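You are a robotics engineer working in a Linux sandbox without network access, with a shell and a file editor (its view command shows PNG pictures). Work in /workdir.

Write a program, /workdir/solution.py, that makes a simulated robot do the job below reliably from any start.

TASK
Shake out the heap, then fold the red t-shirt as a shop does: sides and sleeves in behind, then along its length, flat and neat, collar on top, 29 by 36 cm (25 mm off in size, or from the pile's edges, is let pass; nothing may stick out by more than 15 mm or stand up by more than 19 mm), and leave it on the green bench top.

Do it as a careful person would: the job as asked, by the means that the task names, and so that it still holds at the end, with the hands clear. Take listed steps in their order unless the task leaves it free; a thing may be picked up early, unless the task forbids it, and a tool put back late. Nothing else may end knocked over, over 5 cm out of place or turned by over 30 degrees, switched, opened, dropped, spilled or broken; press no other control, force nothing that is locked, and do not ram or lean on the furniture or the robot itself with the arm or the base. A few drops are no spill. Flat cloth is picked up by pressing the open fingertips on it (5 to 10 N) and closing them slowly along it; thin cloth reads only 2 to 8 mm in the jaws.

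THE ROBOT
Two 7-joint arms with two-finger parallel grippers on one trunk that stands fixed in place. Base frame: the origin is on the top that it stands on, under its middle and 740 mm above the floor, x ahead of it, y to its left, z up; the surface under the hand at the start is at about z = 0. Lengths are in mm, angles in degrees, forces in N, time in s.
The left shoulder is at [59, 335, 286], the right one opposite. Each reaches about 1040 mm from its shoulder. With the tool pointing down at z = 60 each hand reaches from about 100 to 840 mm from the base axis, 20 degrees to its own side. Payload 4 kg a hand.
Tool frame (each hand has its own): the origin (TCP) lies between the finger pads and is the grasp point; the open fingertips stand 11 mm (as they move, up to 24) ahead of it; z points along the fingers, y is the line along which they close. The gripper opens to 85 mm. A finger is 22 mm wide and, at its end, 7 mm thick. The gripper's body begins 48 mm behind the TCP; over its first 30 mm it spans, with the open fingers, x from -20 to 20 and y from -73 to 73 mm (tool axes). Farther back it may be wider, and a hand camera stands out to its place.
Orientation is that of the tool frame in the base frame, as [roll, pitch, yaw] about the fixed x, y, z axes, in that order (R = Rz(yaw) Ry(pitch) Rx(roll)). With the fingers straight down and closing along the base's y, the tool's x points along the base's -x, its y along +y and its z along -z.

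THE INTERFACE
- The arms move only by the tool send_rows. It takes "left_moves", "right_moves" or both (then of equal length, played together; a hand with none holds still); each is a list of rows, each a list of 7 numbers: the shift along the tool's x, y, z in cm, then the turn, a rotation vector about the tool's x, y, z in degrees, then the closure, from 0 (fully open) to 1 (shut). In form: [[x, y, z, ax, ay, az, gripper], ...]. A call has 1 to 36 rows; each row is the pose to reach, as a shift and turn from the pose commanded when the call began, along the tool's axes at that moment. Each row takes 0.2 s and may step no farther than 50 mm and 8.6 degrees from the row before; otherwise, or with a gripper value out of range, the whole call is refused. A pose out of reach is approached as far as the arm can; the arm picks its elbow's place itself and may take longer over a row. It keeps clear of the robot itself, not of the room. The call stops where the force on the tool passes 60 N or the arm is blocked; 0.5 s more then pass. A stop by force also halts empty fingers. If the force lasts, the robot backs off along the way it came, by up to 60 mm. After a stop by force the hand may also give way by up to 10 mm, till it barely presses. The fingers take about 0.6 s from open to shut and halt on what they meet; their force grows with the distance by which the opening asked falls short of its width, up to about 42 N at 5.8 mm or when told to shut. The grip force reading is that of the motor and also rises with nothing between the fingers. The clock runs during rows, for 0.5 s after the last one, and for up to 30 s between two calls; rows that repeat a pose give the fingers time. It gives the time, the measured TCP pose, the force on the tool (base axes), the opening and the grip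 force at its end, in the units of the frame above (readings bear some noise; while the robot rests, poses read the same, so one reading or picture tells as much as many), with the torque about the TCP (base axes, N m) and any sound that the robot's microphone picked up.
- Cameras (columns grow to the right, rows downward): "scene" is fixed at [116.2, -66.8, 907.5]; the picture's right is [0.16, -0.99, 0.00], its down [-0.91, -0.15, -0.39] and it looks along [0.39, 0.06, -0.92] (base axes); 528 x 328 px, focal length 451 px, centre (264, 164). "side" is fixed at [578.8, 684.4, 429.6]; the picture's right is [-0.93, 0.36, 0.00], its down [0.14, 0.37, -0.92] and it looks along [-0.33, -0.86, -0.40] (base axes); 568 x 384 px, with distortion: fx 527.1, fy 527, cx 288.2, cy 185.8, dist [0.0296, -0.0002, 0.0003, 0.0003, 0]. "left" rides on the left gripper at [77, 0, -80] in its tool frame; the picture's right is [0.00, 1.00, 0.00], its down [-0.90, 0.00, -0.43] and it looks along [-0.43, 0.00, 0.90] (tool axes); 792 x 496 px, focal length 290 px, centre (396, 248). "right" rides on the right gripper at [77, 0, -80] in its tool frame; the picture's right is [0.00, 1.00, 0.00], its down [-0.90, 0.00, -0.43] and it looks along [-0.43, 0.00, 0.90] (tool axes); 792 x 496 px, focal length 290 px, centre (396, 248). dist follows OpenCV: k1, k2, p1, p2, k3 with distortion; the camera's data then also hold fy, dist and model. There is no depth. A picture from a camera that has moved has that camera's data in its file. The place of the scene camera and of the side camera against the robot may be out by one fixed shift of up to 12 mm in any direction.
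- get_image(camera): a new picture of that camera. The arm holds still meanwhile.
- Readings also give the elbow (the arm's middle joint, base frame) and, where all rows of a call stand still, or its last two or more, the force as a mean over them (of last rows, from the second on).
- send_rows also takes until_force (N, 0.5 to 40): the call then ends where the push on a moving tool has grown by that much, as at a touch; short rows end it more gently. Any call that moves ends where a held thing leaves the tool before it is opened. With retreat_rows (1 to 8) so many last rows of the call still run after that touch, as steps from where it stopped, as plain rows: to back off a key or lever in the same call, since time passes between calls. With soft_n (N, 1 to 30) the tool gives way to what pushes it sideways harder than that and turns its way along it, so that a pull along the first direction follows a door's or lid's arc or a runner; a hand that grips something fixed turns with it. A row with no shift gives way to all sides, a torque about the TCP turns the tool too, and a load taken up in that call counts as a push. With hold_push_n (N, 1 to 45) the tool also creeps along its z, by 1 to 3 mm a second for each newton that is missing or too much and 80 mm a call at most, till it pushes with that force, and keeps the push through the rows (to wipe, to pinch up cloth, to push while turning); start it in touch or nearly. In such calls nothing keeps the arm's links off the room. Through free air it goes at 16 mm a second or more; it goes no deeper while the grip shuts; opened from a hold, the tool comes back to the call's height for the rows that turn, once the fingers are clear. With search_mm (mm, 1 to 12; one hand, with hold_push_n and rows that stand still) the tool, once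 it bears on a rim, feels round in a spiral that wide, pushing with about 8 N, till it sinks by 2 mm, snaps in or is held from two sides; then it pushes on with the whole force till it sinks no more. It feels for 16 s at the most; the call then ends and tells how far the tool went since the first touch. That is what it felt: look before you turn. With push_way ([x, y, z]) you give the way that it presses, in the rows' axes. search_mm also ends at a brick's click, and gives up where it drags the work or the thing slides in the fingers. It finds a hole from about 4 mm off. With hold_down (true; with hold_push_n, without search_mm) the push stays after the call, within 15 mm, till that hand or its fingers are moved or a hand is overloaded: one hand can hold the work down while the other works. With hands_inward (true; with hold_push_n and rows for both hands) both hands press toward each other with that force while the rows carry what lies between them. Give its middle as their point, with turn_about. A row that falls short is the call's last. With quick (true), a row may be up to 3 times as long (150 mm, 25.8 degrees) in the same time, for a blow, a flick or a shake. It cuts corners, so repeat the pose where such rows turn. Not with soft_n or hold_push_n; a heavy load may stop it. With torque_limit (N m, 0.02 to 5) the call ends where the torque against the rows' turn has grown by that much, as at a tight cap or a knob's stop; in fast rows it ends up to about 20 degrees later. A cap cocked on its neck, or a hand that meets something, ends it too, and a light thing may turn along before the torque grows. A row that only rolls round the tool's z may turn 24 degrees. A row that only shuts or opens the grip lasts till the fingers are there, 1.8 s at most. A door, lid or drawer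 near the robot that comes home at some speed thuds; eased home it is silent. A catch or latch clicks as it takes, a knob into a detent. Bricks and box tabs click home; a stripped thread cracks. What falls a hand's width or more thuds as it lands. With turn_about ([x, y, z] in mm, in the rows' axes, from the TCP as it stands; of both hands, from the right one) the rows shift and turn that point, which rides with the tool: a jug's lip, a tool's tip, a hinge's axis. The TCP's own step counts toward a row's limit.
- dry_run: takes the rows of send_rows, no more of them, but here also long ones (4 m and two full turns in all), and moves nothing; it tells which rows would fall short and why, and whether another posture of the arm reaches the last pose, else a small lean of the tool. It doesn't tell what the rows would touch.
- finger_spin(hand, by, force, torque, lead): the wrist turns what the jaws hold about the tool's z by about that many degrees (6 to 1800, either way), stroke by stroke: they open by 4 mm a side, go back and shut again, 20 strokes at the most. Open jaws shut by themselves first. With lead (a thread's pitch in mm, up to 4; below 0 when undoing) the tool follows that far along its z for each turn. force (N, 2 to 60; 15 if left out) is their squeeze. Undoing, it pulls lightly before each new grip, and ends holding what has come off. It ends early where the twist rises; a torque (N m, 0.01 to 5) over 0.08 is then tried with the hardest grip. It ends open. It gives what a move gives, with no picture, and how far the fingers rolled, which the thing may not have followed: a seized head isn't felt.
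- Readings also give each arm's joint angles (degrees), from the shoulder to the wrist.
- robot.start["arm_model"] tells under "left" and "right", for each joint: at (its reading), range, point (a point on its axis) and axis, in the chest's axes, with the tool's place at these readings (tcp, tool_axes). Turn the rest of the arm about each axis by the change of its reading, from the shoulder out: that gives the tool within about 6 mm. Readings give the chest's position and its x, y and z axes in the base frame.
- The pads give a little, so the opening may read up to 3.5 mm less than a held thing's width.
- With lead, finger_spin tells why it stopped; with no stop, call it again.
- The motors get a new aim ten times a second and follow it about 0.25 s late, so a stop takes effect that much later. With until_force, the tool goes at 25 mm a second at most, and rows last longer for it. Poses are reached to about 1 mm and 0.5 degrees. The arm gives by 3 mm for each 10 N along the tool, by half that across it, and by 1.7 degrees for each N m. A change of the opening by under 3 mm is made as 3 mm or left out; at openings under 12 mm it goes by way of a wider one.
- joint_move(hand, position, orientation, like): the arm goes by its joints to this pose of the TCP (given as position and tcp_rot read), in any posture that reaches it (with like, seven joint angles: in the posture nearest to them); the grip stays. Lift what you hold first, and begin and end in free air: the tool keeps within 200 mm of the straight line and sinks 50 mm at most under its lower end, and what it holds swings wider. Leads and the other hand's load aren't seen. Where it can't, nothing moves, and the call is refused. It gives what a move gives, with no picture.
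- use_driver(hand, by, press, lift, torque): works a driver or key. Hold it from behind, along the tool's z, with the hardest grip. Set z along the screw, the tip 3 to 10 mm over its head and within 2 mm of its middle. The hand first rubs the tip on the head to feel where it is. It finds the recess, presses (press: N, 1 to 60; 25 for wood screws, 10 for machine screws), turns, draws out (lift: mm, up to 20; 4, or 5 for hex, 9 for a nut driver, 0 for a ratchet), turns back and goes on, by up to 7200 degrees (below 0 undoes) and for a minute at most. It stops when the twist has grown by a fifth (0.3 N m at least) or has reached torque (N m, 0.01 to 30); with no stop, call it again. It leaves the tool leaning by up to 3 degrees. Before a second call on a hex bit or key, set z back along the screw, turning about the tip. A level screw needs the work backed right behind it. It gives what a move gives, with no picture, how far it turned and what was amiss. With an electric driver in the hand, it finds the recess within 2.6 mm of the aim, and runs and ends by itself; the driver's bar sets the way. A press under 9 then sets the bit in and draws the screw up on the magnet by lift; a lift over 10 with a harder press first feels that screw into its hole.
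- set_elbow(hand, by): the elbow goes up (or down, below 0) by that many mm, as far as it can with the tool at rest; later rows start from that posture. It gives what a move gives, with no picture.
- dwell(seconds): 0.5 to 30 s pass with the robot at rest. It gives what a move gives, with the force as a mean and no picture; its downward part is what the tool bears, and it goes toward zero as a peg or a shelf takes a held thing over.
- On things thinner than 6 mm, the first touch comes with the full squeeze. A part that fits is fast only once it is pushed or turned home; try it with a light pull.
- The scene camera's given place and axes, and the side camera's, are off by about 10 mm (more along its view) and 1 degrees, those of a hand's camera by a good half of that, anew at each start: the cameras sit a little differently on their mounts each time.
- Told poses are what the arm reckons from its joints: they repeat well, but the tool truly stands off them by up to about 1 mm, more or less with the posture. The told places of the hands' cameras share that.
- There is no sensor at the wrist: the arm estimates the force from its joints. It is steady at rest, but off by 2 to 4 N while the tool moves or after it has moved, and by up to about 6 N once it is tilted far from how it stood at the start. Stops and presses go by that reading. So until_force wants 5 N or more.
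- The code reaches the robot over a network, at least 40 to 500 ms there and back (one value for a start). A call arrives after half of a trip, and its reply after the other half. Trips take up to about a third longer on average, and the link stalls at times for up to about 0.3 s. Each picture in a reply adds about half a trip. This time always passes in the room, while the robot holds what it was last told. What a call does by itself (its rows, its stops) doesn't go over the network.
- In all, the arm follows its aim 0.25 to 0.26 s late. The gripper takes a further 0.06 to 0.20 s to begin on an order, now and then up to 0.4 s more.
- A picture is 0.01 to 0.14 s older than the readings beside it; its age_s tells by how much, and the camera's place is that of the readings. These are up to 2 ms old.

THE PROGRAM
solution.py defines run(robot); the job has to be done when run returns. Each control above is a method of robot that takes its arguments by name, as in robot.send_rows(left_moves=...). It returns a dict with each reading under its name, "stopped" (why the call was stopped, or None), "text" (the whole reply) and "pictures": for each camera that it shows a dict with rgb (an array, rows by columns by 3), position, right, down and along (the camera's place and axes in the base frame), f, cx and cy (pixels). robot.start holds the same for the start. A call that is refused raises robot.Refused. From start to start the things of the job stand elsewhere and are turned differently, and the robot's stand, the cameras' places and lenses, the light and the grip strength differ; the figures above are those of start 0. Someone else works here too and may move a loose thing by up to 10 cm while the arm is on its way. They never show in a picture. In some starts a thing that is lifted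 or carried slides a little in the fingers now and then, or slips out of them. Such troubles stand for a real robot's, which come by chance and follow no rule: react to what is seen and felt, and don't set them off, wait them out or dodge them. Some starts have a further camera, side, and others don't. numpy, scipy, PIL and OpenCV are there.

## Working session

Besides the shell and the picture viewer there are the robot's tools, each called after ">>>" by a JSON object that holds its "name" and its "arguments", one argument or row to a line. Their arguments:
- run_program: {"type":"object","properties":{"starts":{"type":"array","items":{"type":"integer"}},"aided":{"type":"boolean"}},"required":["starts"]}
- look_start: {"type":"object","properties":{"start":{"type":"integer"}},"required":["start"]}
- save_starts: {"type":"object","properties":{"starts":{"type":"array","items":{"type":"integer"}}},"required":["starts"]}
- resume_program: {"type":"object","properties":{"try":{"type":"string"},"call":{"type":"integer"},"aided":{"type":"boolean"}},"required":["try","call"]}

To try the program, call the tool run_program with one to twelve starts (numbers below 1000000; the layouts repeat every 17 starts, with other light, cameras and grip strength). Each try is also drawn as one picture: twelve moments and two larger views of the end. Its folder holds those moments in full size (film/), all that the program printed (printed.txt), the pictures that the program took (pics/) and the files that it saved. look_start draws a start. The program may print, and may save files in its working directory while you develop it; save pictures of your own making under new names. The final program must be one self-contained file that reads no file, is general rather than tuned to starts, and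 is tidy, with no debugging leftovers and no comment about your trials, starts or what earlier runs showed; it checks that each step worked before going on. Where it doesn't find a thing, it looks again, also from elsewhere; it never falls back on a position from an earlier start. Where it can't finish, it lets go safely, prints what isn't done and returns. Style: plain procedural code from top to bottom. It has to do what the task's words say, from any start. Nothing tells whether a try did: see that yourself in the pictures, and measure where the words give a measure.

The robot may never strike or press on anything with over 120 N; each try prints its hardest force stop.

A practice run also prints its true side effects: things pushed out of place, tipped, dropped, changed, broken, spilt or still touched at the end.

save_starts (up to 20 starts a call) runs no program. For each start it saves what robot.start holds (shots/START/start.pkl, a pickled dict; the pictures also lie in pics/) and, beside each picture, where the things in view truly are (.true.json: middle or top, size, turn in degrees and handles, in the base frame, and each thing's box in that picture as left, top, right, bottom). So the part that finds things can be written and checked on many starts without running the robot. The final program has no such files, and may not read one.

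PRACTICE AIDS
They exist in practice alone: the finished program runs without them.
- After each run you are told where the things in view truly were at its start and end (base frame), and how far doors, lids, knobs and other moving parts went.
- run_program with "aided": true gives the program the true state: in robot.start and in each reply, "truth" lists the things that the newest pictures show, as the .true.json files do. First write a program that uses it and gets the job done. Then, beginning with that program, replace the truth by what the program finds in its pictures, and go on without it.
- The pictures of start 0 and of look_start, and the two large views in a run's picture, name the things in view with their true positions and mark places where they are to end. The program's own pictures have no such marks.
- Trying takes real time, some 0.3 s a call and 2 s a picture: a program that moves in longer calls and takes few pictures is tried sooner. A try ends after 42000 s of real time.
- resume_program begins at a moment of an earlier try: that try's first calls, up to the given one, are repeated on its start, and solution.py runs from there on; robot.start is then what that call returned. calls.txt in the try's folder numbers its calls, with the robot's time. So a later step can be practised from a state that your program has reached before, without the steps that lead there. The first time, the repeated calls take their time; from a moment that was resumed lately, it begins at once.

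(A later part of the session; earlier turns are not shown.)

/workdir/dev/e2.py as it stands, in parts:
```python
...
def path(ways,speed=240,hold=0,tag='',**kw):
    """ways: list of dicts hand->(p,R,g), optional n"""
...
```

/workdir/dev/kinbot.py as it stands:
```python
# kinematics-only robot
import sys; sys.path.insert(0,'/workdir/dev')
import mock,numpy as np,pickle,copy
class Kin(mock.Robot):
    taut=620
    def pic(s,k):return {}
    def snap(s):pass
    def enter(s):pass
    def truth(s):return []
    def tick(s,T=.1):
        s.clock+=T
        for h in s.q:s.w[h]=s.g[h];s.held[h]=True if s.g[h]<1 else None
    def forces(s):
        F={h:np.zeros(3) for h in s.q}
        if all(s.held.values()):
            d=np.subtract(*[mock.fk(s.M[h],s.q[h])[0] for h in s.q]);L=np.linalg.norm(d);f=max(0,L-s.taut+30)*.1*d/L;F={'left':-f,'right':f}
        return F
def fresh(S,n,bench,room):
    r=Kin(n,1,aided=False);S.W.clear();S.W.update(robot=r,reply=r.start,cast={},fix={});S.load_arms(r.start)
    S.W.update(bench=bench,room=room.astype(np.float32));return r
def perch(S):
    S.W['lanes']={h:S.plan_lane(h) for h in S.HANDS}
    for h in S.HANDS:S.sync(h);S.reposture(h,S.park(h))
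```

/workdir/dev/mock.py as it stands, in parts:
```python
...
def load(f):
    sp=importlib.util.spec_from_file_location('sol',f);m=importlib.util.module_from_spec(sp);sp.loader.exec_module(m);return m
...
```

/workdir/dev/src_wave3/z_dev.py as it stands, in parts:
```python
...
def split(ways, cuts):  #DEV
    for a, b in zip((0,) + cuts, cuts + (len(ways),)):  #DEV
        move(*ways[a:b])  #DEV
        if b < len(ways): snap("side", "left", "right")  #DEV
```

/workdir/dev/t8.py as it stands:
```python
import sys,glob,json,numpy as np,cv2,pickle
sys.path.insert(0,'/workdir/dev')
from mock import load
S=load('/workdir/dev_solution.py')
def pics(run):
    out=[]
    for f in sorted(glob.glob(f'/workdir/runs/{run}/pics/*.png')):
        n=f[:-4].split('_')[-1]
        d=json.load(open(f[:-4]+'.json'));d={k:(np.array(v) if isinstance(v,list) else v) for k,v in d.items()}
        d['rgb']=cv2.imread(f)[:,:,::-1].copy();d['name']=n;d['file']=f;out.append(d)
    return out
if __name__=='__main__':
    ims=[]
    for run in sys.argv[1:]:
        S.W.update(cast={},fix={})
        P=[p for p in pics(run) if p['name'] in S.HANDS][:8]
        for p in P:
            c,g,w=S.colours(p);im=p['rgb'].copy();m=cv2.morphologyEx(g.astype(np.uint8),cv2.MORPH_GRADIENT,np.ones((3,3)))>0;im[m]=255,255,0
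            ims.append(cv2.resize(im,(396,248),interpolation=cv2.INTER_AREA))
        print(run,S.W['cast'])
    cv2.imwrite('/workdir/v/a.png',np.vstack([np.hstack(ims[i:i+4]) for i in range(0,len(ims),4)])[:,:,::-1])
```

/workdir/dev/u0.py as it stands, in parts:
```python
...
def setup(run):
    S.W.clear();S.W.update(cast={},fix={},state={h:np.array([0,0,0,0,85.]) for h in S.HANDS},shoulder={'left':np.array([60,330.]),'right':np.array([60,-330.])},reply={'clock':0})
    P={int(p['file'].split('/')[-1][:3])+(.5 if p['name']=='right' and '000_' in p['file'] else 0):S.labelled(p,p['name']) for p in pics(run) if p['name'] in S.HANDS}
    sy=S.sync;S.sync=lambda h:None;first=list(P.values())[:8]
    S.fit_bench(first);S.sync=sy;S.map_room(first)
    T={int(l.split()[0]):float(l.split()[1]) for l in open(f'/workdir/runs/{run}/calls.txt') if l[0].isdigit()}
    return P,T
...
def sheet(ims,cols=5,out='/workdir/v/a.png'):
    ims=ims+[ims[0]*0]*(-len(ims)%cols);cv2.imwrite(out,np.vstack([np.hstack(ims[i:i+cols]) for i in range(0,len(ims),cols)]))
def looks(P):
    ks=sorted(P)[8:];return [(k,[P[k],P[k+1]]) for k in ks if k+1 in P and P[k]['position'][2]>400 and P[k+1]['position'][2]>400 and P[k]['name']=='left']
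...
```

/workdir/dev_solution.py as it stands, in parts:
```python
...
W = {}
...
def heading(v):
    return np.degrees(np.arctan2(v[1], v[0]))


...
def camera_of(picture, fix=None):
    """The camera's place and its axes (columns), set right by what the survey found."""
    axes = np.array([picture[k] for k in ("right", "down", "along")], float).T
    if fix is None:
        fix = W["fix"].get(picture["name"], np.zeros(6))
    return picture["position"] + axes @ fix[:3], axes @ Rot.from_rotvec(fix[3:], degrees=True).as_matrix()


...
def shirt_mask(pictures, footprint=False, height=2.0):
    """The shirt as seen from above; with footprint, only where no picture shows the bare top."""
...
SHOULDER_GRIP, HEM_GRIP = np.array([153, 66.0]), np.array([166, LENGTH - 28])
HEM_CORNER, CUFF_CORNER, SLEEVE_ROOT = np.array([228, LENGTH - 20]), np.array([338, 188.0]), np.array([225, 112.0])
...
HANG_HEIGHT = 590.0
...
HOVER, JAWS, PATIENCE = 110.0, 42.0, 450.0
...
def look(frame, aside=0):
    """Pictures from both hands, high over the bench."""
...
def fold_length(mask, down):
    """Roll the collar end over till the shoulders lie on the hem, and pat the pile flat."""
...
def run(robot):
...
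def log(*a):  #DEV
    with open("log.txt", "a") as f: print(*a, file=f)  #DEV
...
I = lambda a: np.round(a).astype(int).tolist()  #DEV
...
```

```bash
cd /workdir && cat dev/u0.py | cut -c1-300; cat dev/u5.py | cut -c1-300
```

```text
# setup for runs without a log
import sys; sys.path.insert(0,'/workdir/dev')
from t8 import *
import re,ast,os
S.log=lambda *a:None
def setup(run):
    S.W.clear();S.W.update(cast={},fix={},state={h:np.array([0,0,0,0,85.]) for h in S.HANDS},shoulder={'left':np.array([60,330.]),'right':np.array([60,-330.])},reply={'clock':0})
    P={int(p['file'].split('/')[-1][:3])+(.5 if p['name']=='right' and '000_' in p['file'] else 0):S.labelled(p,p['name']) for p in pics(run) if p['name'] in S.HANDS}
    sy=S.sync;S.sync=lambda h:None;first=list(P.values())[:8]
    S.fit_bench(first);S.sync=sy;S.map_room(first)
    T={int(l.split()[0]):float(l.split()[1]) for l in open(f'/workdir/runs/{run}/calls.txt') if l[0].isdigit()}
    return P,T
def hires(p,x0=100,x1=740,y0=-620,y1=300,s=1,h=2.):
    X,Y=np.meshgrid(np.arange(x1,x0,-s),np.arange(y1,y0,-s),indexing='ij')
    return S.sample(p,np.ascontiguousarray(p['rgb']),np.dstack([X,Y]).astype(np.float32),h)
def sheet(ims,cols=5,out='/workdir/v/a.png'):
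    ims=ims+[ims[0]*0]*(-len(ims)%cols);cv2.imwrite(out,np.vstack([np.hstack(ims[i:i+cols]) for i in range(0,len(ims),cols)]))
def looks(P):
    ks=sorted(P)[8:];return [(k,[P[k],P[k+1]]) for k in ks if k+1 in P and P[k]['position'][2]>400 and P[k+1]['position'][2]>400 and P[k]['name']=='left']
if __name__=='__main__':
    ims=[]
    for run in sys.argv[2:]:
        P,T=setup(run);print(run,{k:np.round(v).tolist() for k,v in S.W['bench'].items() if k!='axes'})
        for k,pp in looks(P):
            im=S.topview(pp);m=S.shirt_mask(pp);c=S.outline_of(m).mean(0) if m is not None else [380,0]
            cx,cy=S.cell_of([360,0]);im=np.ascontiguousarray(np.uint8(np.clip(1.4*im[cx-215:cx+215,cy-310:cy+310][::-1,::-1,::-1],0,255)))
            im=cv2.resize(im,(400,278),interpolation=cv2.INTER_AREA);cv2.putText(im,f'{run[-3:]} #{k} {T.get(k,0):.0f}s',(2,14),0,.5,(255,255,255));ims.append(im)
    sheet(ims,5,'/workdir/v/'+sys.argv[1])
import sys; sys.path.insert(0,'/workdir/dev')
from dv import *
D7=pickle.load(open('/workdir/loc/ds7.pkl','rb'))
for d in D7:
    if d['name']=='9_211#69':d['frame']=d['frames'][1]
pickle.dump(D7,open('/workdir/loc/ds7.pkl','wb'))
seen=set()
for d in D7:
    if d['run'] not in seen:seen.add(d['run']);print(d['run'],[(round(f['cost']),f['origin'].tolist(),round(f['angle']),[int(v) for v in f['limits'].values()]) for f in d['F']])
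ims=[]
for d in D+D7:
    m=use(d);sh=S.read_shirt(m,d['frame']);f=d['frame'];side=None;fl=None;t='nofit'
    if sh:
        side=S.open_side(sh,m,f);sh['fit'];o=S.placed(sh['fit'],S.OUTLINE);dep=S.depth_in(f,o)-np.median(S.depth_in(f,sh['near']))
        fl=(o-2*dep[:,None]*f['axes'][0])[dep<0];fl=fl if len(fl)>2 else None
        t=' '.join(f"{S.matches(sh['fit'],sh['edge'],g)[1][sh['due']].mean():.2f}" for g in(18,10,7))+(' ex' if side and side['exact'] else '')+(' EDGE' if f['collar'] and S.folded_edge(sh,m,f,0) else '')
    if f['collar']:print(d['name'],f['collar'],t,end=' | ')
    if d['name'][0]=='9':ims.append(draw(d,[S.placed(sh['fit'],S.OUTLINE),fl] if sh else [],[side['top'],side['hem']] if side else [],f"c{f['collar']} "+t,False))
sheet(ims,6)
```

```bash
cd /workdir && OMP_NUM_THREADS=1 timeout 500 python3 dev/u5.py
```

```text
019_start204 [(8, [175.0, -148.0], 9, [590, 495]), (25, [190.0, 104.0], -30, [435, 590]), (17, [175.0, -136.0], -9, [480, 575]), (9, [145.0, -196.0], 0, [565, 565])]
019_start208 [(169, [115.0, 164.0], -15, [565, 405]), (108, [115.0, 176.0], -12, [455, 415]), (64, [165.0, 260.0], -15, [545, 385]), (44, [140.0, 224.0], -15, [560, 400])]
019_start211 [(63, [165.0, 128.0], -30, [580, 425]), (95, [135.0, 116.0], -27, [470, 430]), (64, [125.0, 152.0], -24, [565, 415]), (38, [130.0, 140.0], -27, [550, 430])]
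019_start213 [(8, [175.0, -148.0], 9, [590, 495]), (50, [230.0, -124.0], -12, [430, 550]), (17, [190.0, -148.0], -6, [480, 560]), (9, [145.0, -196.0], 0, [565, 565])]
019_start217 [(39, [140.0, -160.0], 15, [565, 410]), (68, [115.0, 80.0], -21, [420, 580]), (32, [120.0, -244.0], -3, [470, 510]), (19, [120.0, -208.0], 0, [490, 490])]
019_start219 [(10, [165.0, -160.0], 15, [590, 435]), (94, [170.0, -148.0], -9, [450, 545]), (29, [150.0, -268.0], 12, [545, 435]), (20, [170.0, -148.0], -6, [455, 530])]
6_105@216 -1 0.90 0.82 0.75 ex | 6_105@251 -1 0.99 0.80 0.74 ex | 6_105@293 -1 1.00 0.97 0.80 ex | 6_106@214 -1 0.95 0.80 0.67 ex | 6_106@245 -1 0.95 0.90 0.84 ex | 6_106@281 -1 0.94 0.85 0.81 ex | 6_106@312 -1 0.96 0.90 0.83 ex | 6_115@194 1 nofit | 6_115@203 1 nofit | 6_115@214 1 nofit | 6_116@267 1 nofit | 6_34@242 1 0.97 0.82 0.75 ex | 6_34@276 1 0.99 0.84 0.61 ex EDGE | 6_40@162 1 0.95 0.79 0.70 ex | 6_40@197 1 1.00 0.89 0.80 ex EDGE | 7_109@277 1 0.86 0.69 0.58 ex | 7_109@308 1 0.99 0.82 0.72 ex EDGE | 7_114@213 1 nofit | 7_114@342 -1 0.90 0.66 0.57 ex | 7_120@255 1 1.00 0.94 0.84 ex | 7_120@291 1 1.00 0.94 0.78 ex EDGE | 7_120@329 1 0.93 0.83 0.70 ex EDGE | 7_122@205 1 nofit | 7_132@257 -1 0.96 0.72 0.63 ex | 7_132@314 -1 0.99 0.92 0.76 ex EDGE | 7_132@372 -1 1.00 0.87 0.68 ex EDGE | 7_133@220 1 0.91 0.61 0.50 ex | 8_119@186 -1 0.60 0.41 0.31 | 8_119@224 -1 0.80 0.62 0.52 | 8_119@255 1 nofit | 8_119@290 -1 0.62 0.60 0.51 | 8_119@430 1 0.71 0.54 0.40 | 8_119@466 -1 0.68 0.54 0.46 | 8_123@186 1 0.64 0.62 0.48 | 8_123@320 1 0.77 0.65 0.58 ex | 8_123@352 1 0.74 0.51 0.41 | 8_123@389 1 0.97 0.74 0.61 ex | 8_123@439 1 0.59 0.41 0.33 | 8_123@481 -1 0.76 0.60 0.54 ex | 8_125@146 1 0.91 0.68 0.52 ex | 8_125@178 1 1.00 0.83 0.69 ex EDGE | 8_137@286 -1 0.77 0.62 0.48 ex | 8_137@320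 -1 0.93 0.74 0.58 ex | 8_137@349 -1 1.00 0.77 0.55 ex EDGE | 8_139@194 -1 0.65 0.46 0.34 | 8_139@238 -1 nofit | 8_139@274 1 nofit | 8_139@332 1 nofit | 8_150@188 1 0.72 0.47 0.37 | 8_150@218 1 0.87 0.83 0.69 ex | 8_150@249 1 1.00 0.89 0.63 ex EDGE | 9_204#88 1 0.65 0.52 0.35 | 9_204#104 1 0.77 0.65 0.58 ex | 9_204#120 1 nofit | 9_204#188 -1 0.79 0.69 0.60 ex | 9_204#201 -1 0.60 0.56 0.45 | 9_204#219 -1 0.68 0.54 0.47 | 9_204#235 -1 0.61 0.48 0.34 | 9_208#160 1 0.59 0.46 0.40 | 9_208#174 1 0.67 0.46 0.34 | 9_208#192 1 0.63 0.53 0.48 | 9_208#208 1 0.57 0.45 0.37 | 9_211#69 1 0.74 0.48 0.35 | 9_211#85 1 0.52 0.43 0.38 | 9_211#141 -1 0.66 0.49 0.42 | 9_213#77 -1 0.90 0.77 0.66 ex | 9_213#90 -1 1.00 0.93 0.81 ex EDGE | 9_213#103 -1 1.00 0.85 0.67 ex EDGE | 9_217#87 1 0.67 0.45 0.37 | 9_217#146 -1 0.87 0.75 0.70 ex EDGE | 9_217#161 -1 1.00 0.88 0.78 ex | 9_217#176 -1 0.96 0.72 0.64 ex EDGE | 9_219#103 1 0.98 0.84 0.67 ex | 9_219#116 1 1.00 0.97 0.85 ex EDGE | 
```

View /workdir/v/a.png

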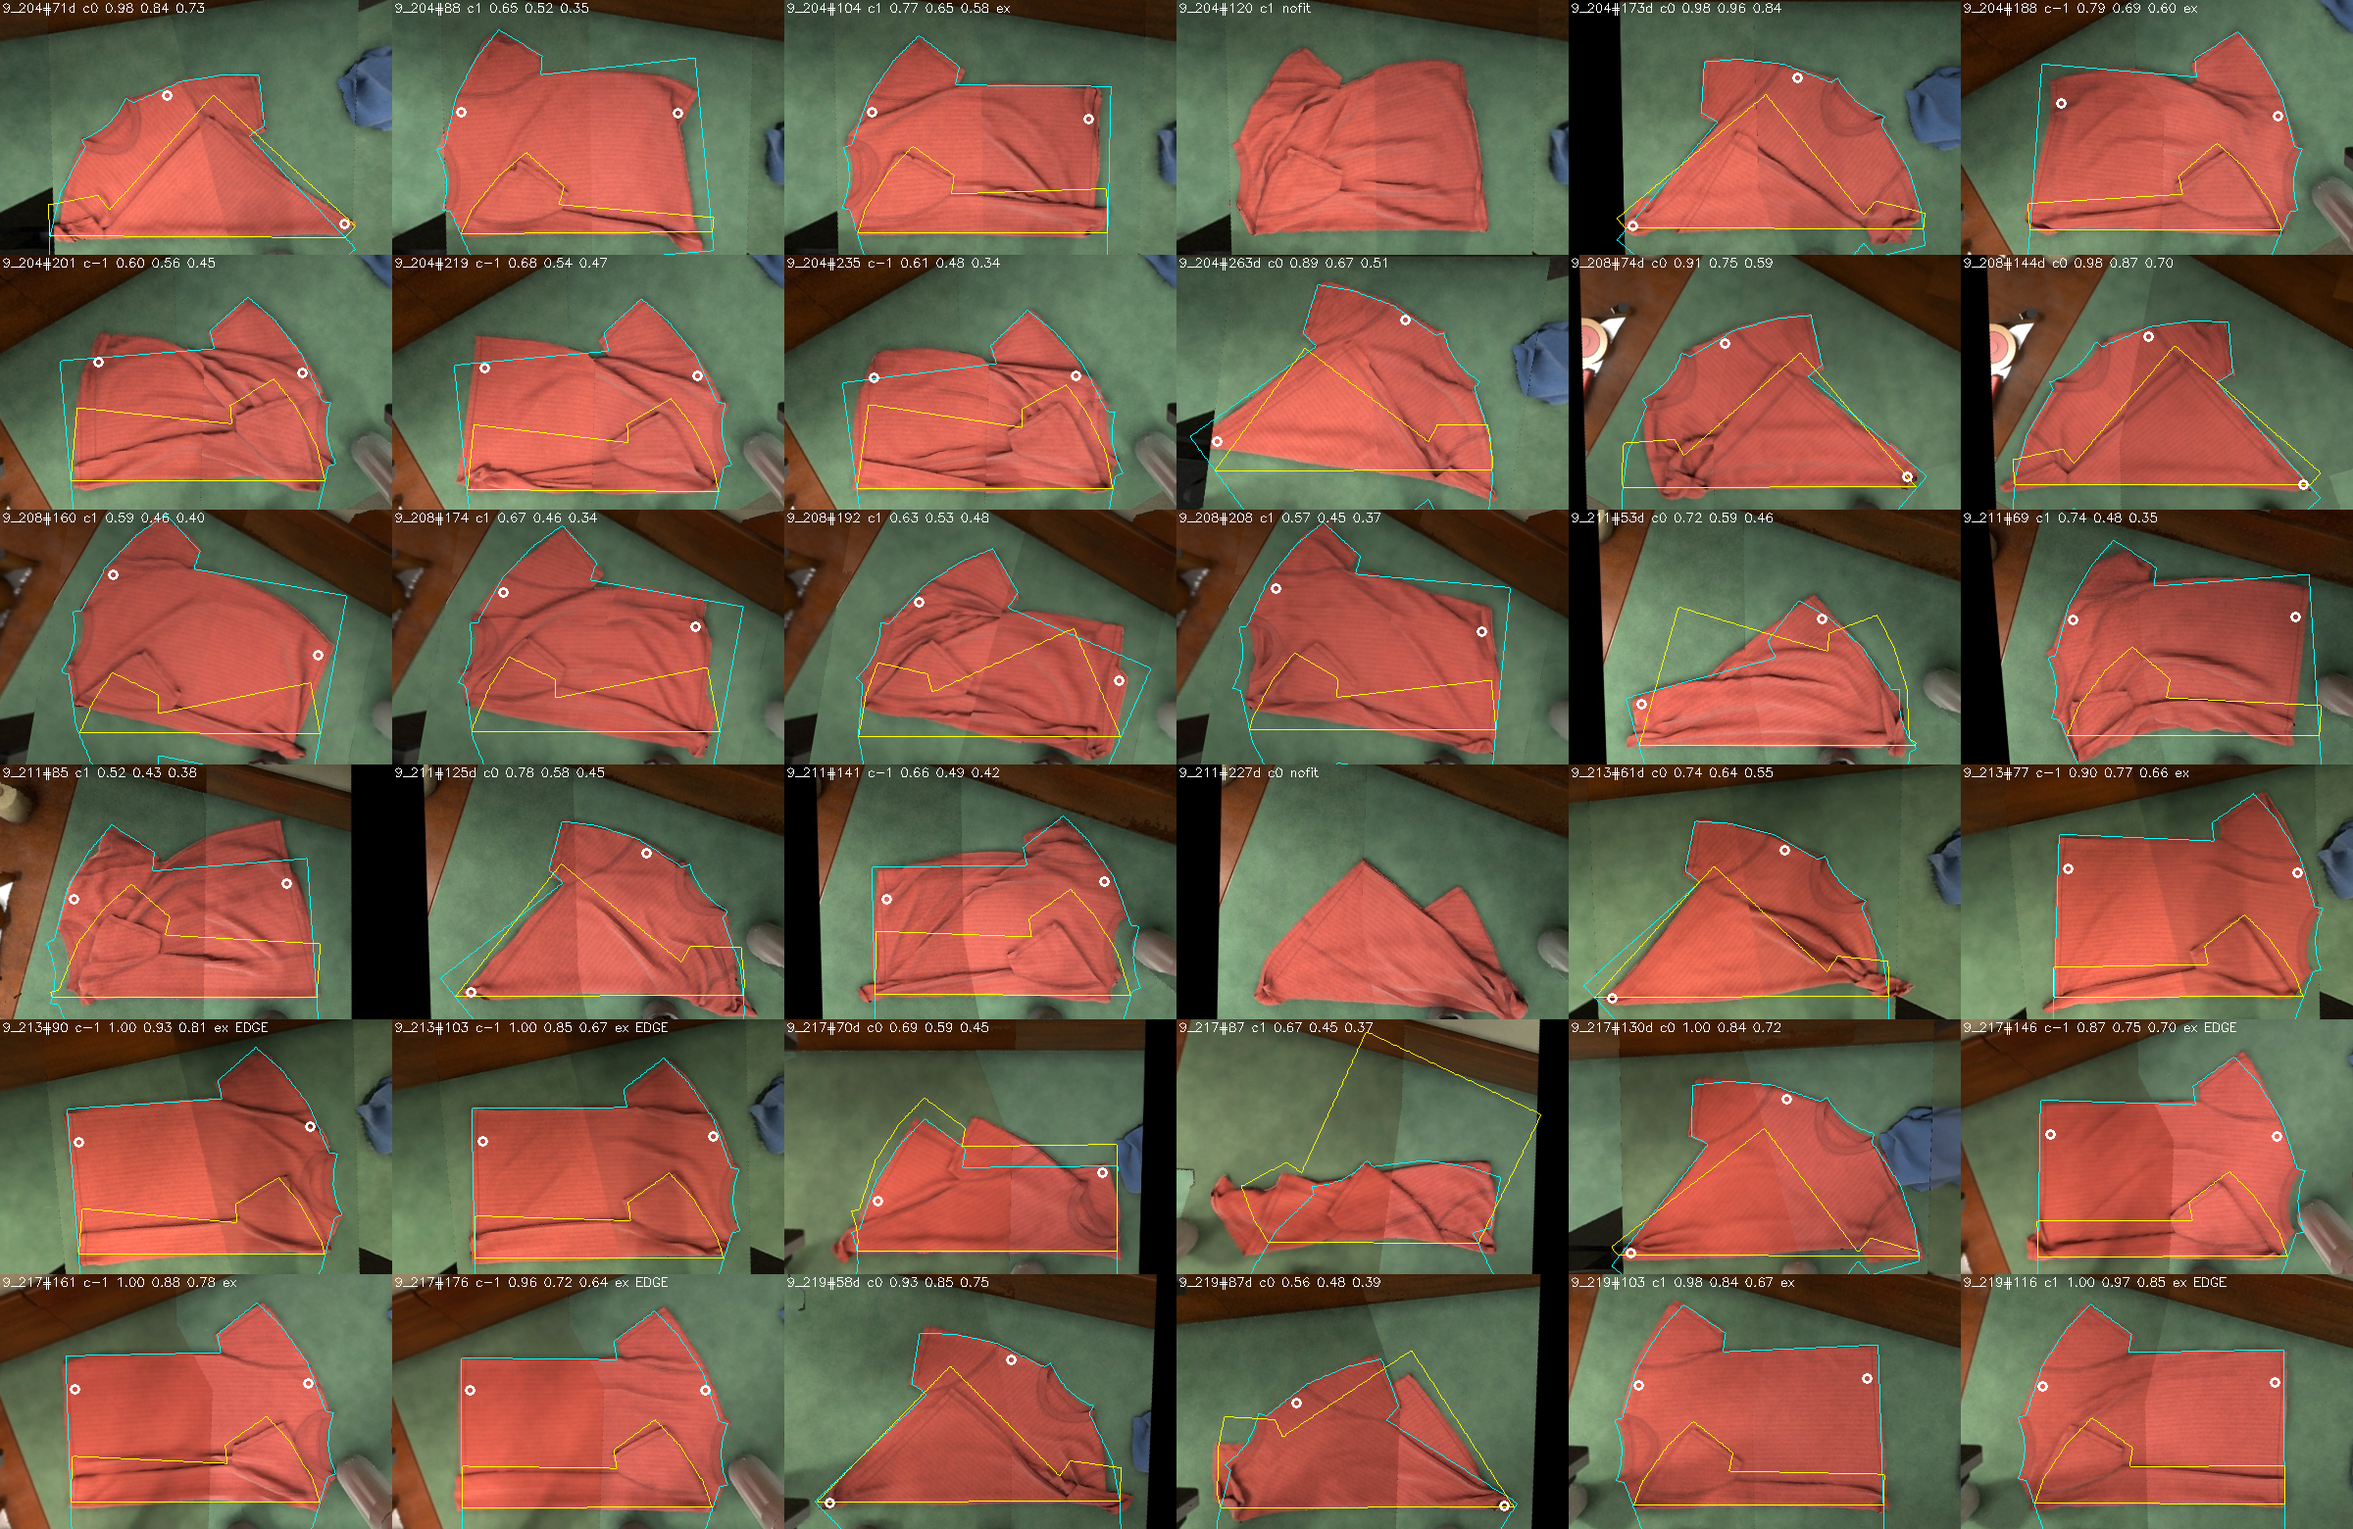

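```bash
cd /workdir && ls dev/src_wave5; python3 - <<'E'
import re,glob
s=''.join(open(f).read() for f in sorted(glob.glob('/workdir/dev/src_wave5/*.py')))
for n in ('stretch','shake','laying','lay_down','hang_by_side','plan_hang','hanging','open_side','pinch'):
    m=re.search(r'^def %s\(.*?(?=^\S)'%n,s,re.S|re.M)
    if m:print('\n'.join(l for l in m.group(0).split('\n') if '#DEV' not in l).rstrip(),'\n')
print(re.findall(r'^.*(?:HANG_HEIGHT =|SHOULDER_GRIP, HEM|HEM_CORNER, |HOVER, ).*$',s,re.M)[:5])
E
```

```text
a_motion.py
b_vision.py
c_shirt.py
d_hands.py
d_plans.py
e_steps.py
z_dev.py
def stretch(frame, span):
    """Draw the hands apart till the cloth between them is taut; gives the span at which it just isn't."""
    def pull():
        return np.subtract(W["reply"]["right_force"], W["reply"]["left_force"])[:2] @ frame["axes"][1]

    slack = pull()
    while pull() - slack < 6 and span < 860:
        span += 30
        carry(hanging(frame, span))
    return span - 35 

def shake(*hands):
    tops = {hand: place_of(hand) for hand in hands}
    carry(*[dict({hand: pose(top - [0, 0, dip]) for hand, top in tops.items()}, speed=600)
            for dip in (110, 0, 110, 0, 0, 0)], quick=True) 

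def laying(frame, span):
    """The ways by which hanging cloth is swung outward, laid down toward the robot and let go."""
    (near, far), drag = sorted(frame["limits"].values()), frame["drag"]
    return [dict(both(frame, far, HANG_HEIGHT, span), speed=600, rows=3),
            dict(both(frame, far, far - drag, span), speed=340),
            *[both(frame, ahead, ahead - drag, span) for ahead in (near, 100) if ahead < far - 10],
            dict(both(frame, 20, 8, span), speed=130), dict(both(frame, 10, 8, span, opening=38), rows=4),
            both(frame, 10, HOVER, span)] 

def lay_down(frame, span):
    """Shake the cloth that hangs from both hands, and lay it down."""
    frame = suited(frame, span)
    carry(hanging(frame, span - 18))
    shake(*HANDS)
    move(*laying(frame, span), quick=True) 

def hang_by_side(side, mask):
    """Lift the shirt by one side, shake it and lay it on its other face, with that side folded in; gives where."""
    frame, span = W["frames"][side["collar"]], np.linalg.norm(side["top"] - side["hem"])
    spots, ways = reach(plan_hang(frame, *(side["top"], side["hem"])[::side["collar"]]))
    check_unmoved(spots, mask)
    pinch(spots)
    carry(*ways[:2])
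    lay_down(frame, span + 8 if side["exact"] else stretch(suited(frame, span), span - 10))
    return frame 

def plan_hang(frame, left, right):
    """Plan how to lift the shirt by two spots and lay it down again."""
    span, line = np.linalg.norm(left - right), heading(left - right)
    frame = suited(frame, span)

    def then(_, yaws):
        yaws = {hand: yaws[hand] + wrap(frame["angle"] + 90 - line) for hand in HANDS}
        return [hanging(frame, span - 40, yaws, opening=0, lean=(0, 0)), hanging(frame, span - 10), *laying(frame, span)]

    return plan_reach([{"left": (left, line), "right": (right, line)}], [0], then) 

def hanging(frame, span, yaws=None, **rest):
    return both(frame, frame["hang"], HANG_HEIGHT, span, yaws, **rest) 

def open_side(shirt, mask):
    """The side, if any, by which the shirt is best lifted: the grips at its top and hem, where the collar will then
    lie, and whether the grips are on the line of the fold."""
    spots, _, sharpness = corners_of(mask)
    inner = cv2.erode(mask, disc(8))

    def corner_near(point):
        return spots[np.argmin(np.linalg.norm(spots - placed(shirt["fit"], point), axis=1) - 150 * sharpness)]

    options = []
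    for side in (1, -1):
        (top, top_seen), (hem, hem_seen) = [locate(shirt, p * [side, 1]) for p in (SHOULDER_GRIP, HEM_GRIP)]
        top_seen, hem_seen = top_seen * inner[cell_of(top)], hem_seen * inner[cell_of(hem)]
        cuff = corner_near(CUFF_CORNER * [side, 1])
        top = top if top_seen > 0.5 else cuff
        hem = hem if hem_seen > 0.5 else corner_near(HEM_CORNER * [side, 1])
        turn = wrap(W["frames"][-side]["angle"] + 90 - heading((hem - top) * side))
        if np.linalg.norm(top - hem) > 300 and abs(turn) < 125:
            options.append(dict(top=top, hem=hem, cuff=cuff, collar=-side, merit=top_seen + hem_seen - abs(turn) / 150,
                                exact=min(top_seen, hem_seen) > 0.5 and shirt["share"] > 0.75))
    return max(options, key=lambda option: option["merit"], default=None) 

def pinch(spots, height=0.0, toward=(0, 0)):
    """Press the open fingertips on the cloth, close them slowly along it and lift a little.

    With toward, the finger on that side stays in place and the other one does all the gathering.
    """
    sweep = {hand: direction(W["state"][hand][3] + 90) for hand in spots}
    sweep = {hand: line * (line @ toward) for hand, line in sweep.items()}
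    for attempt in range(3):
        opening, z = JAWS + 12 * attempt, height - 1.5 * attempt
        ends = {hand: spot + sweep[hand] * (JAWS - 9) / 2 for hand, spot in spots.items()}

        def way(width, lift, rows=1):
            return dict({hand: pose(at(end - sweep[hand] * max(width - 9, 0) / 2, z + lift), opening=width)
                         for hand, end in ends.items()}, rows=rows)

        closing = [way(width, 0) for width in (*np.linspace(opening, 9, 5)[1:], 0)]
        move(way(opening, 20, 1 + attempt), way(opening, 0, 2), *closing, way(0, 1.5), way(0, 16, 2))
        spots = {hand: spot for hand, spot in spots.items() if not holds(hand)}
        if not spots:
            return
    raise Trouble("the fingers caught no cloth") 

['SHOULDER_GRIP, HEM_GRIP = np.array([153, 66.0]), np.array([166, LENGTH - 28])', 'HEM_CORNER, CUFF_CORNER, SLEEVE_ROOT = np.array([228, LENGTH - 20]), np.array([338, 188.0]), np.array([225, 112.0])', 'HANG_HEIGHT = 590.0', 'HOVER, JAWS, PATIENCE = 110.0, 42.0, 520.0', 'def plan_reach(choices, costs, then=lambda grips, yaws: [], height=HOVER, crosswise=25):']
```

```bash
cd /workdir && python3 - <<'E'
import sys; sys.path.insert(0,'dev')
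import inspect, ed
print(inspect.getsource(ed))
E
cat runs/019_start213/printed.txt; cat > dev/rq.py <<'E'
import sys; sys.path.insert(0,'/workdir/dev')
from u0 import *
from kinbot import *
import multiprocessing as mp
D=pickle.load(open('/workdir/loc/ds7.pkl','rb'))
def job(run):
    P,T=setup(run);L=looks(P);k,pp=L[-2];m=S.shirt_mask(pp);d=[d for d in D if d['run']==run][-1];f=d['frame'];n=int(run[9:])%17
    r=fresh(S,n,d['bench'],d['room']);perch(S);S.show=lambda *a:None;S.tell=lambda *a:None;S.look=S.look;S.shoot=lambda h:None;S.look(f)
    out=[];S.log=lambda *a:out.append(' '.join(map(str,a))[:330]);S.W['pictures']=None
    def reach(plan):
        out.append(f"risk {plan['risk']:.0f} bother {plan['bother']:.0f}")
        for w in plan['ways']:out.append('   '+str([S.I(w[h][:7]) for h in S.HANDS]))
        raise S.Trouble
    S.reach=reach;down=-f['collar']*f['axes'][1];out.append(f'{run} #{k} way {S.heading(down):.0f}')
    try:S.fold_length(m,down)
    except S.Trouble:pass
    return '\n'.join(out)
with mp.Pool(2) as p:print(*p.map(job,['019_start213','019_start217','019_start219']),sep='\n')
E
OMP_NUM_THREADS=1 timeout 500 python3 dev/rq.py
```

```text
def sub(p,*pairs):
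    p='/workdir/src/'+p;s=open(p).read()
    for a,b in pairs:
        assert a in s,a
        s=s.replace(a,b)
    open(p,'w').write(s)
def fn(p,name,new):
    "replace a whole top-level function"
    import re
    p='/workdir/src/'+p;s=open(p).read();m=re.search(r'^def '+name+r'\(.*?(?=\n\n\n|\n*\Z)',s,re.S|re.M);assert m,name
    open(p,'w').write(s[:m.start()]+new.strip('\n')+s[m.end():])

  20 s  Shaking the shirt out.
 161 s  Turning the shirt over by one side.
 194 s  Turning the shirt over by one side.
 225 s  Turning the shirt over by one side.
 256 s  Folding the other side in.
 280 s  The fold measures 693 by 285 mm; it juts out by 3 mm.
 280 s  Folding the shirt along its length.
 346 s  The fold measures 355 by 297 mm; it juts out by 3 mm.
The shirt is shaken out and folded.
019_start213 #103 way 78
choose of 32 [(26, 75, 15), (10, 102, 23), (24, 108, 17), (27, 8, 1)] left joint 4 0 row 15 at [268, -340, 217, 59, 52, 6, 4]
risk 15 bother 75
   [[365, -188, 349, 67, 64, 8, -5], [640, -376, 205, -33, 64, -2, -15]]
   [[190, -463, 110, 52, 42, 4, 12], [600, -458, 110, 30, 42, 14, -24]]
   [[190, -463, 0, 52, 42, 4, 12], [600, -458, 0, 30, 42, 14, -24]]
   [[210, -331, 88, 23, 0, -7, 12], [620, -326, 88, 10, 0, 6, -15]]
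   [[263, 164, 88, 2, 0, -2, 4], [654, 41, 88, -3, 0, 2, -4]]
   [[266, 181, 21, 2, 0, -2, 4], [657, 58, 21, -3, 0, 2, -4]]
   [[267, 191, 21, 2, 42, -2, 4], [658, 68, 21, -3, 42, 2, -4]]
   [[274, 236, 25, 0, 42, -2, 4], [665, 113, 25, -3, 42, 1, -4]]
   [[274, 241, 110, 0, 42, -2, 4], [666, 118, 110, -3, 42, 1, -4]]
019_start217 #187 way 69
choose of 32 [(26, 9, 1)] left joint 4 4 row 30 at [179, 164, 88, -17, 0, -2, -4]; right joint 4 4 row 19 at [238, -283, 17, -21, 34, 7, -1]
risk 1 bother 9
   [[254, -37, 280, 27, 64, -2, -3], [339, -281, 276, -66, 64, 4, -1]]
   [[26, -216, 110, -15, 42, -5, -7], [229, -307, 110, -21, 42, 9, -1]]
   [[26, -216, 0, -15, 42, -5, -7], [229, -307, 0, -21, 42, 9, -1]]
   [[76, -93, 88, -17, 0, -3, -5], [279, -184, 88, -21, 0, 0, 2]]
   [[253, 348, 88, -18, 0, -1, -3], [461, 271, 88, -21, 0, 0, 2]]
   [[259, 364, 21, -18, 0, -1, -3], [468, 287, 21, -21, 0, 0, 2]]
   [[263, 374, 21, -18, 42, -1, -3], [471, 297, 21, -21, 42, 0, 2]]
   [[280, 415, 25, -18, 42, -1, -3], [488, 338, 25, -21, 42, 0, 2]]
   [[282, 420, 110, -18, 42, -1, -3], [490, 343, 110, -21, 42, 0, 2]]
019_start219 #128 way -75
choose of 32 [(16, 0, 0)] 
risk 0 bother 0
   [[398, 165, 280, 61, 64, 0, 0], [316, -58, 280, -29, 64, 0, 0]]
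   [[333, 213, 110, 16, 42, 0, 0], [118, 148, 110, 16, 42, 0, 0]]
   [[333, 213, 0, 16, 42, 0, 0], [118, 148, 0, 16, 42, 0, 0]]
   [[370, 85, 88, 16, 0, 0, 0], [155, 20, 88, 16, 0, 0, 0]]
   [[493, -370, 88, 16, 0, 0, 0], [276, -430, 88, 16, 0, 0, 0]]
   [[498, -387, 21, 16, 0, 0, 0], [281, -447, 21, 16, 0, 0, 0]]
   [[501, -396, 21, 16, 42, 0, 0], [284, -457, 21, 16, 42, 0, 0]]
   [[513, -440, 25, 16, 42, 0, 0], [296, -500, 25, 16, 42, 0, 0]]
   [[515, -444, 110, 16, 42, 0, 0], [298, -505, 110, 16, 42, 0, 0]]
```

```bash
cd /workdir && sed -i "s/k,pp=L\[-2\];/print([k for k,_ in L]);k,pp=L[-1] if '213' in run else L[-2];/" dev/rq.py && sed -i "s/\['019_start213','019_start217','019_start219'\]/['019_start213']/" dev/rq.py && OMP_NUM_THREADS=1 timeout 500 python3 dev/rq.py; tail -42 runs/019_start213/calls.txt | cut -c1-90; ls runs/019_start213/pics | tail -22 | tr '\n' ' '
```

```text
[61, 77, 90, 103, 145]
019_start213 #145 way 78
choose of 32 [(10, 0, 0)] 
risk 0 bother 0
   [[492, -64, 280, 35, 64, 0, 0], [381, -238, 280, -55, 64, 0, 0]]
   [[480, -139, 110, -8, 42, 0, 0], [250, -97, 110, -8, 42, 0, 0]]
   [[480, -139, 0, -8, 42, 0, 0], [250, -97, 0, -8, 42, 0, 0]]
   [[499, -7, 88, -8, 0, 0, 0], [269, 35, 88, -8, 0, 0, 0]]
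   [[521, 144, 88, -8, 0, 0, 0], [289, 168, 88, -8, 0, 0, 0]]
   [[524, 161, 21, -8, 0, 0, 0], [291, 185, 21, -8, 0, 0, 0]]
   [[525, 171, 21, -8, 42, 0, 0], [293, 195, 21, -8, 42, 0, 0]]
   [[531, 216, 25, -8, 42, 0, 0], [299, 240, 25, -8, 42, 0, 0]]
   [[532, 220, 110, -8, 42, 0, 0], [300, 245, 110, -8, 42, 0, 0]]
79 250.7 s send_rows
80 254.1 s send_rows
81 255.8 s set_elbow
82 256.1 s get_image
83 256.6 s get_image
84 260.2 s send_rows
85 260.6 s get_image
86 261.1 s get_image
87 265.6 s send_rows
88 269.6 s send_rows
89 272.4 s send_rows
90 275.4 s send_rows
91 277.4 s set_elbow
92 279.5 s set_elbow
93 279.8 s get_image
94 280.2 s get_image
95 292.9 s send_rows
96 293.3 s get_image
97 293.8 s get_image
98 298.0 s send_rows
99 302.8 s send_rows
100 305.4 s send_rows
101 307.6 s send_rows
102 309.6 s send_rows
103 312.0 s send_rows
104 314.2 s send_rows
105 316.2 s send_rows
106 318.0 s send_rows
107 320.2 s send_rows
108 322.4 s send_rows
109 325.4 s send_rows
110 327.5 s send_rows
111 329.8 s send_rows
112 331.9 s send_rows
113 334.0 s send_rows
114 335.8 s send_rows
115 338.0 s send_rows
116 340.2 s send_rows
117 343.8 s send_rows
118 345.7 s set_elbow
119 346.0 s get_image
120 346.4 s get_image
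094_right.json 094_right.png 103_left.json 103_left.png 104_right.json 104_right.png 106_right.json 106_right.png 107_left.json 107_left.png 115_left.json 115_left.png 117_right.json 117_right.png 119_right.json 119_right.png 120_left.json 120_left.png 145_left.json 145_left.png 146_right.json 146_right.png 
```

```bash
cd /workdir && sed -i "s/k,pp=L\[-1\] if '213' in run else L\[-2\];/k,pp=(115,[P[115],P[117]]) if '213' in run else L[-2];/" dev/rq.py && OMP_NUM_THREADS=1 timeout 500 python3 dev/rq.py; python3 - <<'E'
import json,numpy as np
for f in ('115_left','117_right','119_right','120_left'):
    j=json.load(open(f'/workdir/runs/019_start213/pics/{f}.json'));print(f,np.round(j['position']),np.round(j['right'],2),np.round(j['along'],2))
E
```

```text
[61, 77, 90, 103, 145]
019_start213 #115 way 78
choose of 32 [(26, 66, 15), (24, 1124, 283), (10, 1285, 312), (27, 5, 0)] left joint 4 0 row 11 at [248, -371, 181, 63, 50, 5, 5]; arms 16 row/balls [14, 10, 16] at [189, -462, 110, 60, 42, 5, 9] [404, -510, 110, -7, 42, -1, -11]
risk 15 bother 66
   [[344, -222, 299, 69, 64, 6, -1], [467, -455, 275, -55, 64, 0, -4]]
   [[189, -462, 110, 60, 42, 5, 9], [404, -510, 110, -7, 42, -1, -11]]
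   [[189, -462, 0, 60, 42, 5, 9], [404, -510, 0, -7, 42, -1, -11]]
   [[213, -330, 88, 27, 0, -4, 5], [427, -379, 88, -8, 0, 0, -4]]
   [[289, 127, 88, 4, 0, -2, 2], [506, 97, 88, -9, 0, 0, -2]]
   [[292, 144, 21, 4, 0, -2, 2], [510, 115, 21, -9, 0, 0, -2]]
   [[293, 154, 21, 4, 42, -2, 2], [511, 125, 21, -9, 42, 0, -2]]
   [[301, 198, 25, 2, 42, -2, 2], [519, 169, 25, -10, 42, 0, -2]]
   [[302, 203, 110, 2, 42, -2, 2], [520, 174, 110, -10, 42, 0, -2]]
115_left [477.  88. 540.] [ 0.98 -0.15  0.16] [ 0.05 -0.52 -0.85]
117_right [ 493. -463.  545.] [-0.98  0.16 -0.11] [ 0.17  0.41 -0.9 ]
119_right [ 431. -503.  238.] [ 0.29 -0.96 -0.01] [-0.01  0.01 -1.  ]
120_left [ 260. -400.  203.] [ 0.48 -0.85  0.21] [-0.39 -0.43 -0.81]
```

```bash
cd /workdir && cat > dev/u6.py <<'E'
import sys; sys.path.insert(0,'/workdir/dev')
from u0 import *
P,T=setup('019_start211');ims=[]
c=[]
for k,p in P.items():
    pl,ax=S.camera_of(p);v=(np.array([0,0,40])-pl)@ax;u=np.array([p['cx'],p['cy']])+p['f']*v[:2]/v[2]
    if v[2]>0 and 90<u[0]<700 and 90<u[1]<400:c.append((v[2],k,u))
for d,k,u in sorted(c,key=lambda c:c[0])[:8]:
    p=P[k];pl,ax=S.camera_of(p);im=cv2.resize(np.uint8(np.clip(p['rgb'][...,::-1]*1.5,0,255)),None,fx=2,fy=2)
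    for r,z in((48,0),(65,0),(48,90)):
        t=np.linspace(0,6.3,40);v=(np.c_[r*np.cos(t),r*np.sin(t),t*0+z]-pl)@ax;cv2.polylines(im,[np.int32(2*([p['cx'],p['cy']]+p['f']*v[:,:2]/v[:,2:]))],False,(0,255,255) if r==48 else (255,255,0))
    x,y=(2*u).astype(int);ims.append(im[y-170:y+170,x-170:x+170])
sheet(ims,4)
E
OMP_NUM_THREADS=1 python3 dev/u6.py
```

```text
(no output)
```

View /workdir/v/a.png

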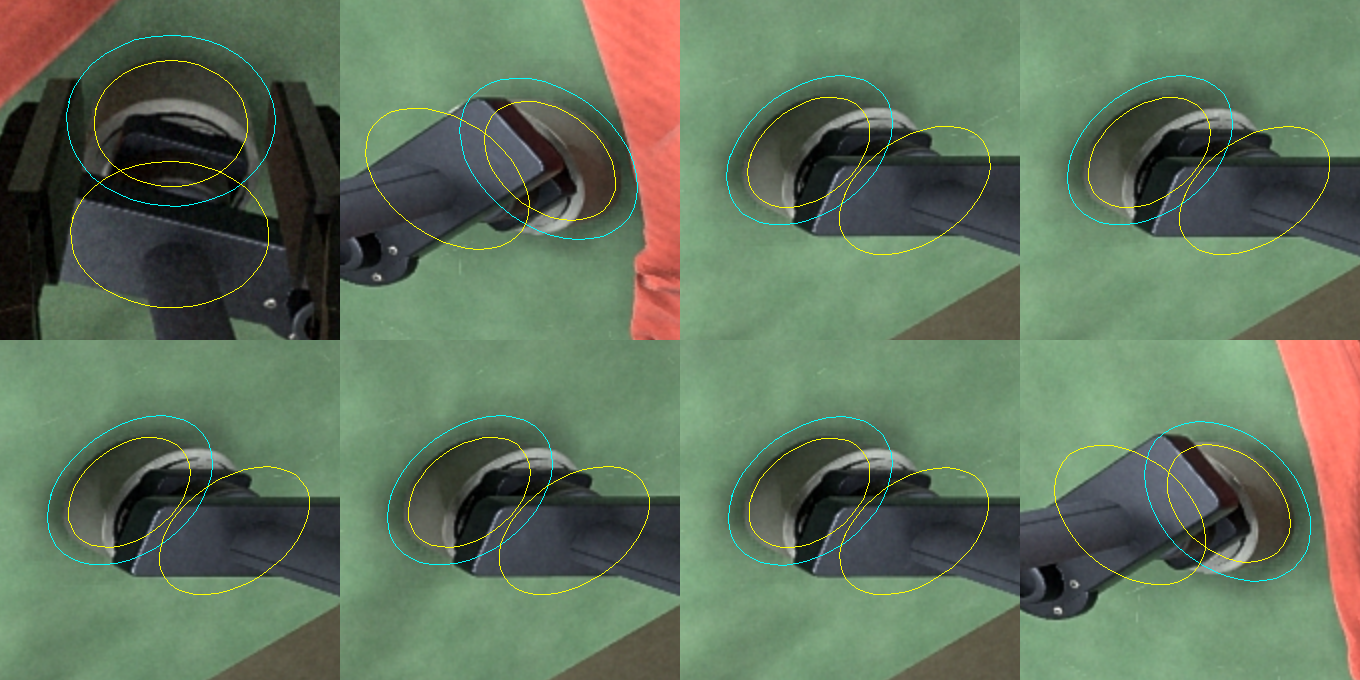

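```bash
cd /workdir && for d in runs/018_start*; do echo $d; grep -E '^(stretch|#lay_down|chord)' $d/log.txt | awk '/^stretch/{printf "%s:%s ",$2,$3;p=1} /^#lay_down/{if(p)printf "| ";p=0} END{print ""}'; done
```

```text
runs/018_start119
572:-0.8 602:-1.9 632:-0.6 662:-1.1 692:0.4 722:1.4 752:2.9 767:3.9 782:5.4 797:9.4 | 574:0.7 592:1.7 | 582:2.0 612:1.0 642:-1.9 672:-0.8 702:0.7 732:2.0 762:5.4 777:6.1 | 548:2.4 578:-0.6 592:1.1 | 572:1.9 592:3.0 | 
runs/018_start123
572:1.7 602:-0.2 632:2.1 662:3.9 677:8.9 | 604:-1.8 634:1.3 664:0.2 694:1.0 724:2.6 739:3.9 754:6.1 | 605:-1.0 | 577:-1.6 592:0.7 | 536:-1.7 566:0.0 592:2.7 | 670:1.4 700:3.4 715:4.8 730:4.6 745:3.9 760:6.0 | 
runs/018_start125
651:-1.5 681:-1.7 711:-0.3 741:1.3 771:5.5 786:6.5 | 605:0.7 | 
runs/018_start137
597:1.7 627:3.1 642:3.6 657:4.1 672:5.3 687:3.3 702:4.2 717:6.7 | 558:-1.1 588:6.1 | 576:1.1 605:2.6 | 
runs/018_start139
641:-0.5 671:0.5 701:-1.5 731:1.4 761:5.5 776:5.7 791:7.1 | 532:1.2 562:6.0 577:5.6 592:7.5 | 571:1.2 592:2.7 | 552:0.7 582:2.3 605:5.5 | 449:3.3 464:2.8 479:9.2 | 565:2.9 580:3.2 595:1.9 625:8.0 | 533:3.5 548:3.7 563:4.6 578:6.3 550:0.5 580:0.8 610:1.9 640:1.5 670:3.6 685:4.4 700:5.0 715:6.3 | 
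runs/018_start150
606:1.7 636:2.2 666:2.4 696:1.2 726:4.0 741:1.6 771:7.0 | 551:6.2 | 581:-2.0 592:1.7 | 
```

```bash
cd /workdir && python3 - <<'E'
import re,glob,numpy as np,ast
for d in sorted(glob.glob('runs/01[67]_start*'))+sorted(glob.glob('runs/018_start*')):
    L=open(d+'/log.txt').read().split('\n');out=[];cur=[]
    for i,l in enumerate(L):
        m=re.match(r'#(stretch|hang_by_side|lay_down|shake_out):\d+ rows (\d+)',l)
        if m and L[i+1].startswith('    l') and L[i+2].startswith('    r'):
            s=[[ast.literal_eval(x) for x in re.findall(r'\[[^\]]*\]',L[i+k])] for k in(1,2)];w=[re.search(r'w (\S+)',L[i+k])[1] for k in(1,2)]
            v=np.subtract(s[0][0][:2],s[1][0][:2]);n=np.linalg.norm(v);F=(np.subtract(s[1][1],s[0][1])[:2]@v/n)
            if m[1]=='hang_by_side':cur=[f'H{w[0]}/{w[1]}'];F0=F;cur.append(f'{n:.0f}')
            elif m[1]=='shake_out':cur=None
            elif cur and m[1]=='stretch':cur.append(f'{n:.0f}:{F-F0:.0f}')
            elif cur and s[0][0][2]<200:cur.append(f'->{n:.0f}');out.append(' '.join(cur));cur=None
        m=re.match(r'fit \[(.*)',l)
        if m and out and not out[-1].endswith(')'):
            f=max(re.findall(r'\((-?\d+), (?:np.float64\()?([\d.]+)',l),key=lambda x:int(x[0]));out[-1]+=f' ({f[1]})'
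    print(d[5:],*out,sep='\n    ')
E
```

```text
016_start105
    H4.0/3.1 539 568:1 598:1 628:5 658:14 ->624 (0.9)
    H3.6/3.6 563 ->581 (0.99)
    H3.1/3.1 568 ->586 (1.0)
016_start106
    H3.6/3.6 538 569:2 598:2 628:5 659:12 ->623 (0.95)
    H4.0/3.6 578 ->596 (0.95)
    H4.0/3.2 574 ->591 (0.94)
    H4.4/3.2 579 ->597 (0.95)
    H4.0/4.0 558 ->576
016_start115
    H4.0/3.6 594 624:1 654:6 ->619
016_start116
016_start34
    H3.5/3.1 572 ->590 (0.98)
    H3.5/3.1 578 ->596 (1.0)
016_start40
    H3.4/3.0 580 610:2 640:2 670:10 ->635 (0.97)
    H3.0/3.4 577 ->595 (1.0)
017_start109
    H2.5/2.8 452 482:0 513:1 542:1 572:1 603:2 632:8 ->597 (0.86)
    H3.1/3.1 586 ->604 (0.99)
017_start114
    H3.6/4.0 577 607:2 637:3 667:11 ->632 (0.9)
017_start120
    H3.2/4.0 575 ->593 (1.0)
    H3.2/4.0 575 ->593 (1.0)
    H3.6/3.6 572 ->591 (0.94)
017_start122
017_start132
    H4.8/3.7 567 598:1 627:6 ->593 (0.96)
    H3.7/3.7 573 ->590 (0.99)
    H3.7/3.7 577 ->595 (1.0)
017_start133
    H3.2/2.9 571 601:-1 631:5 661:12 ->625 (0.9)
018_start119
    H3.5/4.3 572 ->591 (0.59)
    H3.5/2.3 544 574:1 592:2 ->587 (0.85)
    H3.5/3.9 560 ->578 (0.76)
    H2.3/4.3 560 ->578 (0.62)
    H3.1/2.3 518 548:2 578:-1 592:1 ->588 (0.84)
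    H6.2/4.3 557 ->575 (0.67)
    H3.1/3.5 542 571:2 592:3 ->582
018_start123
    H5.1/3.1 569 ->587 (0.67)
    H4.8/3.1 577 605:-1 ->605 (0.76)
    H3.1/2.4 582 ->600 (0.75)
    H3.7/2.7 547 577:-2 593:1 ->589 (0.96)
    H4.4/3.7 558 ->575 (0.64)
    H4.8/3.1 506 535:-2 565:0 592:3 ->585
018_start125
    H3.4/4.2 581 604:1 ->603 (0.91)
    H3.4/2.7 575 ->593 (1.0)
018_start137
    H4.5/3.2 546 576:1 604:3 ->597 (0.77)
    H6.8/3.2 549 ->567 (0.93)
    H5.2/3.5 571 ->590 (1.0)
018_start139
    H3.6/3.2 502 532:1 562:6 577:6 592:7 ->565 (0.65)
    H2.0/3.2 541 571:1 592:3 ->583 (0.64)
    H3.2/5.2 523 553:1 583:2 605:6 ->588 (0.88)
018_start150
    H4.5/6.7 521 551:6 ->523 (0.72)
    H3.1/3.9 551 581:-2 592:2 ->588 (0.88)
    H3.1/3.9 569 ->586 (1.0)
```

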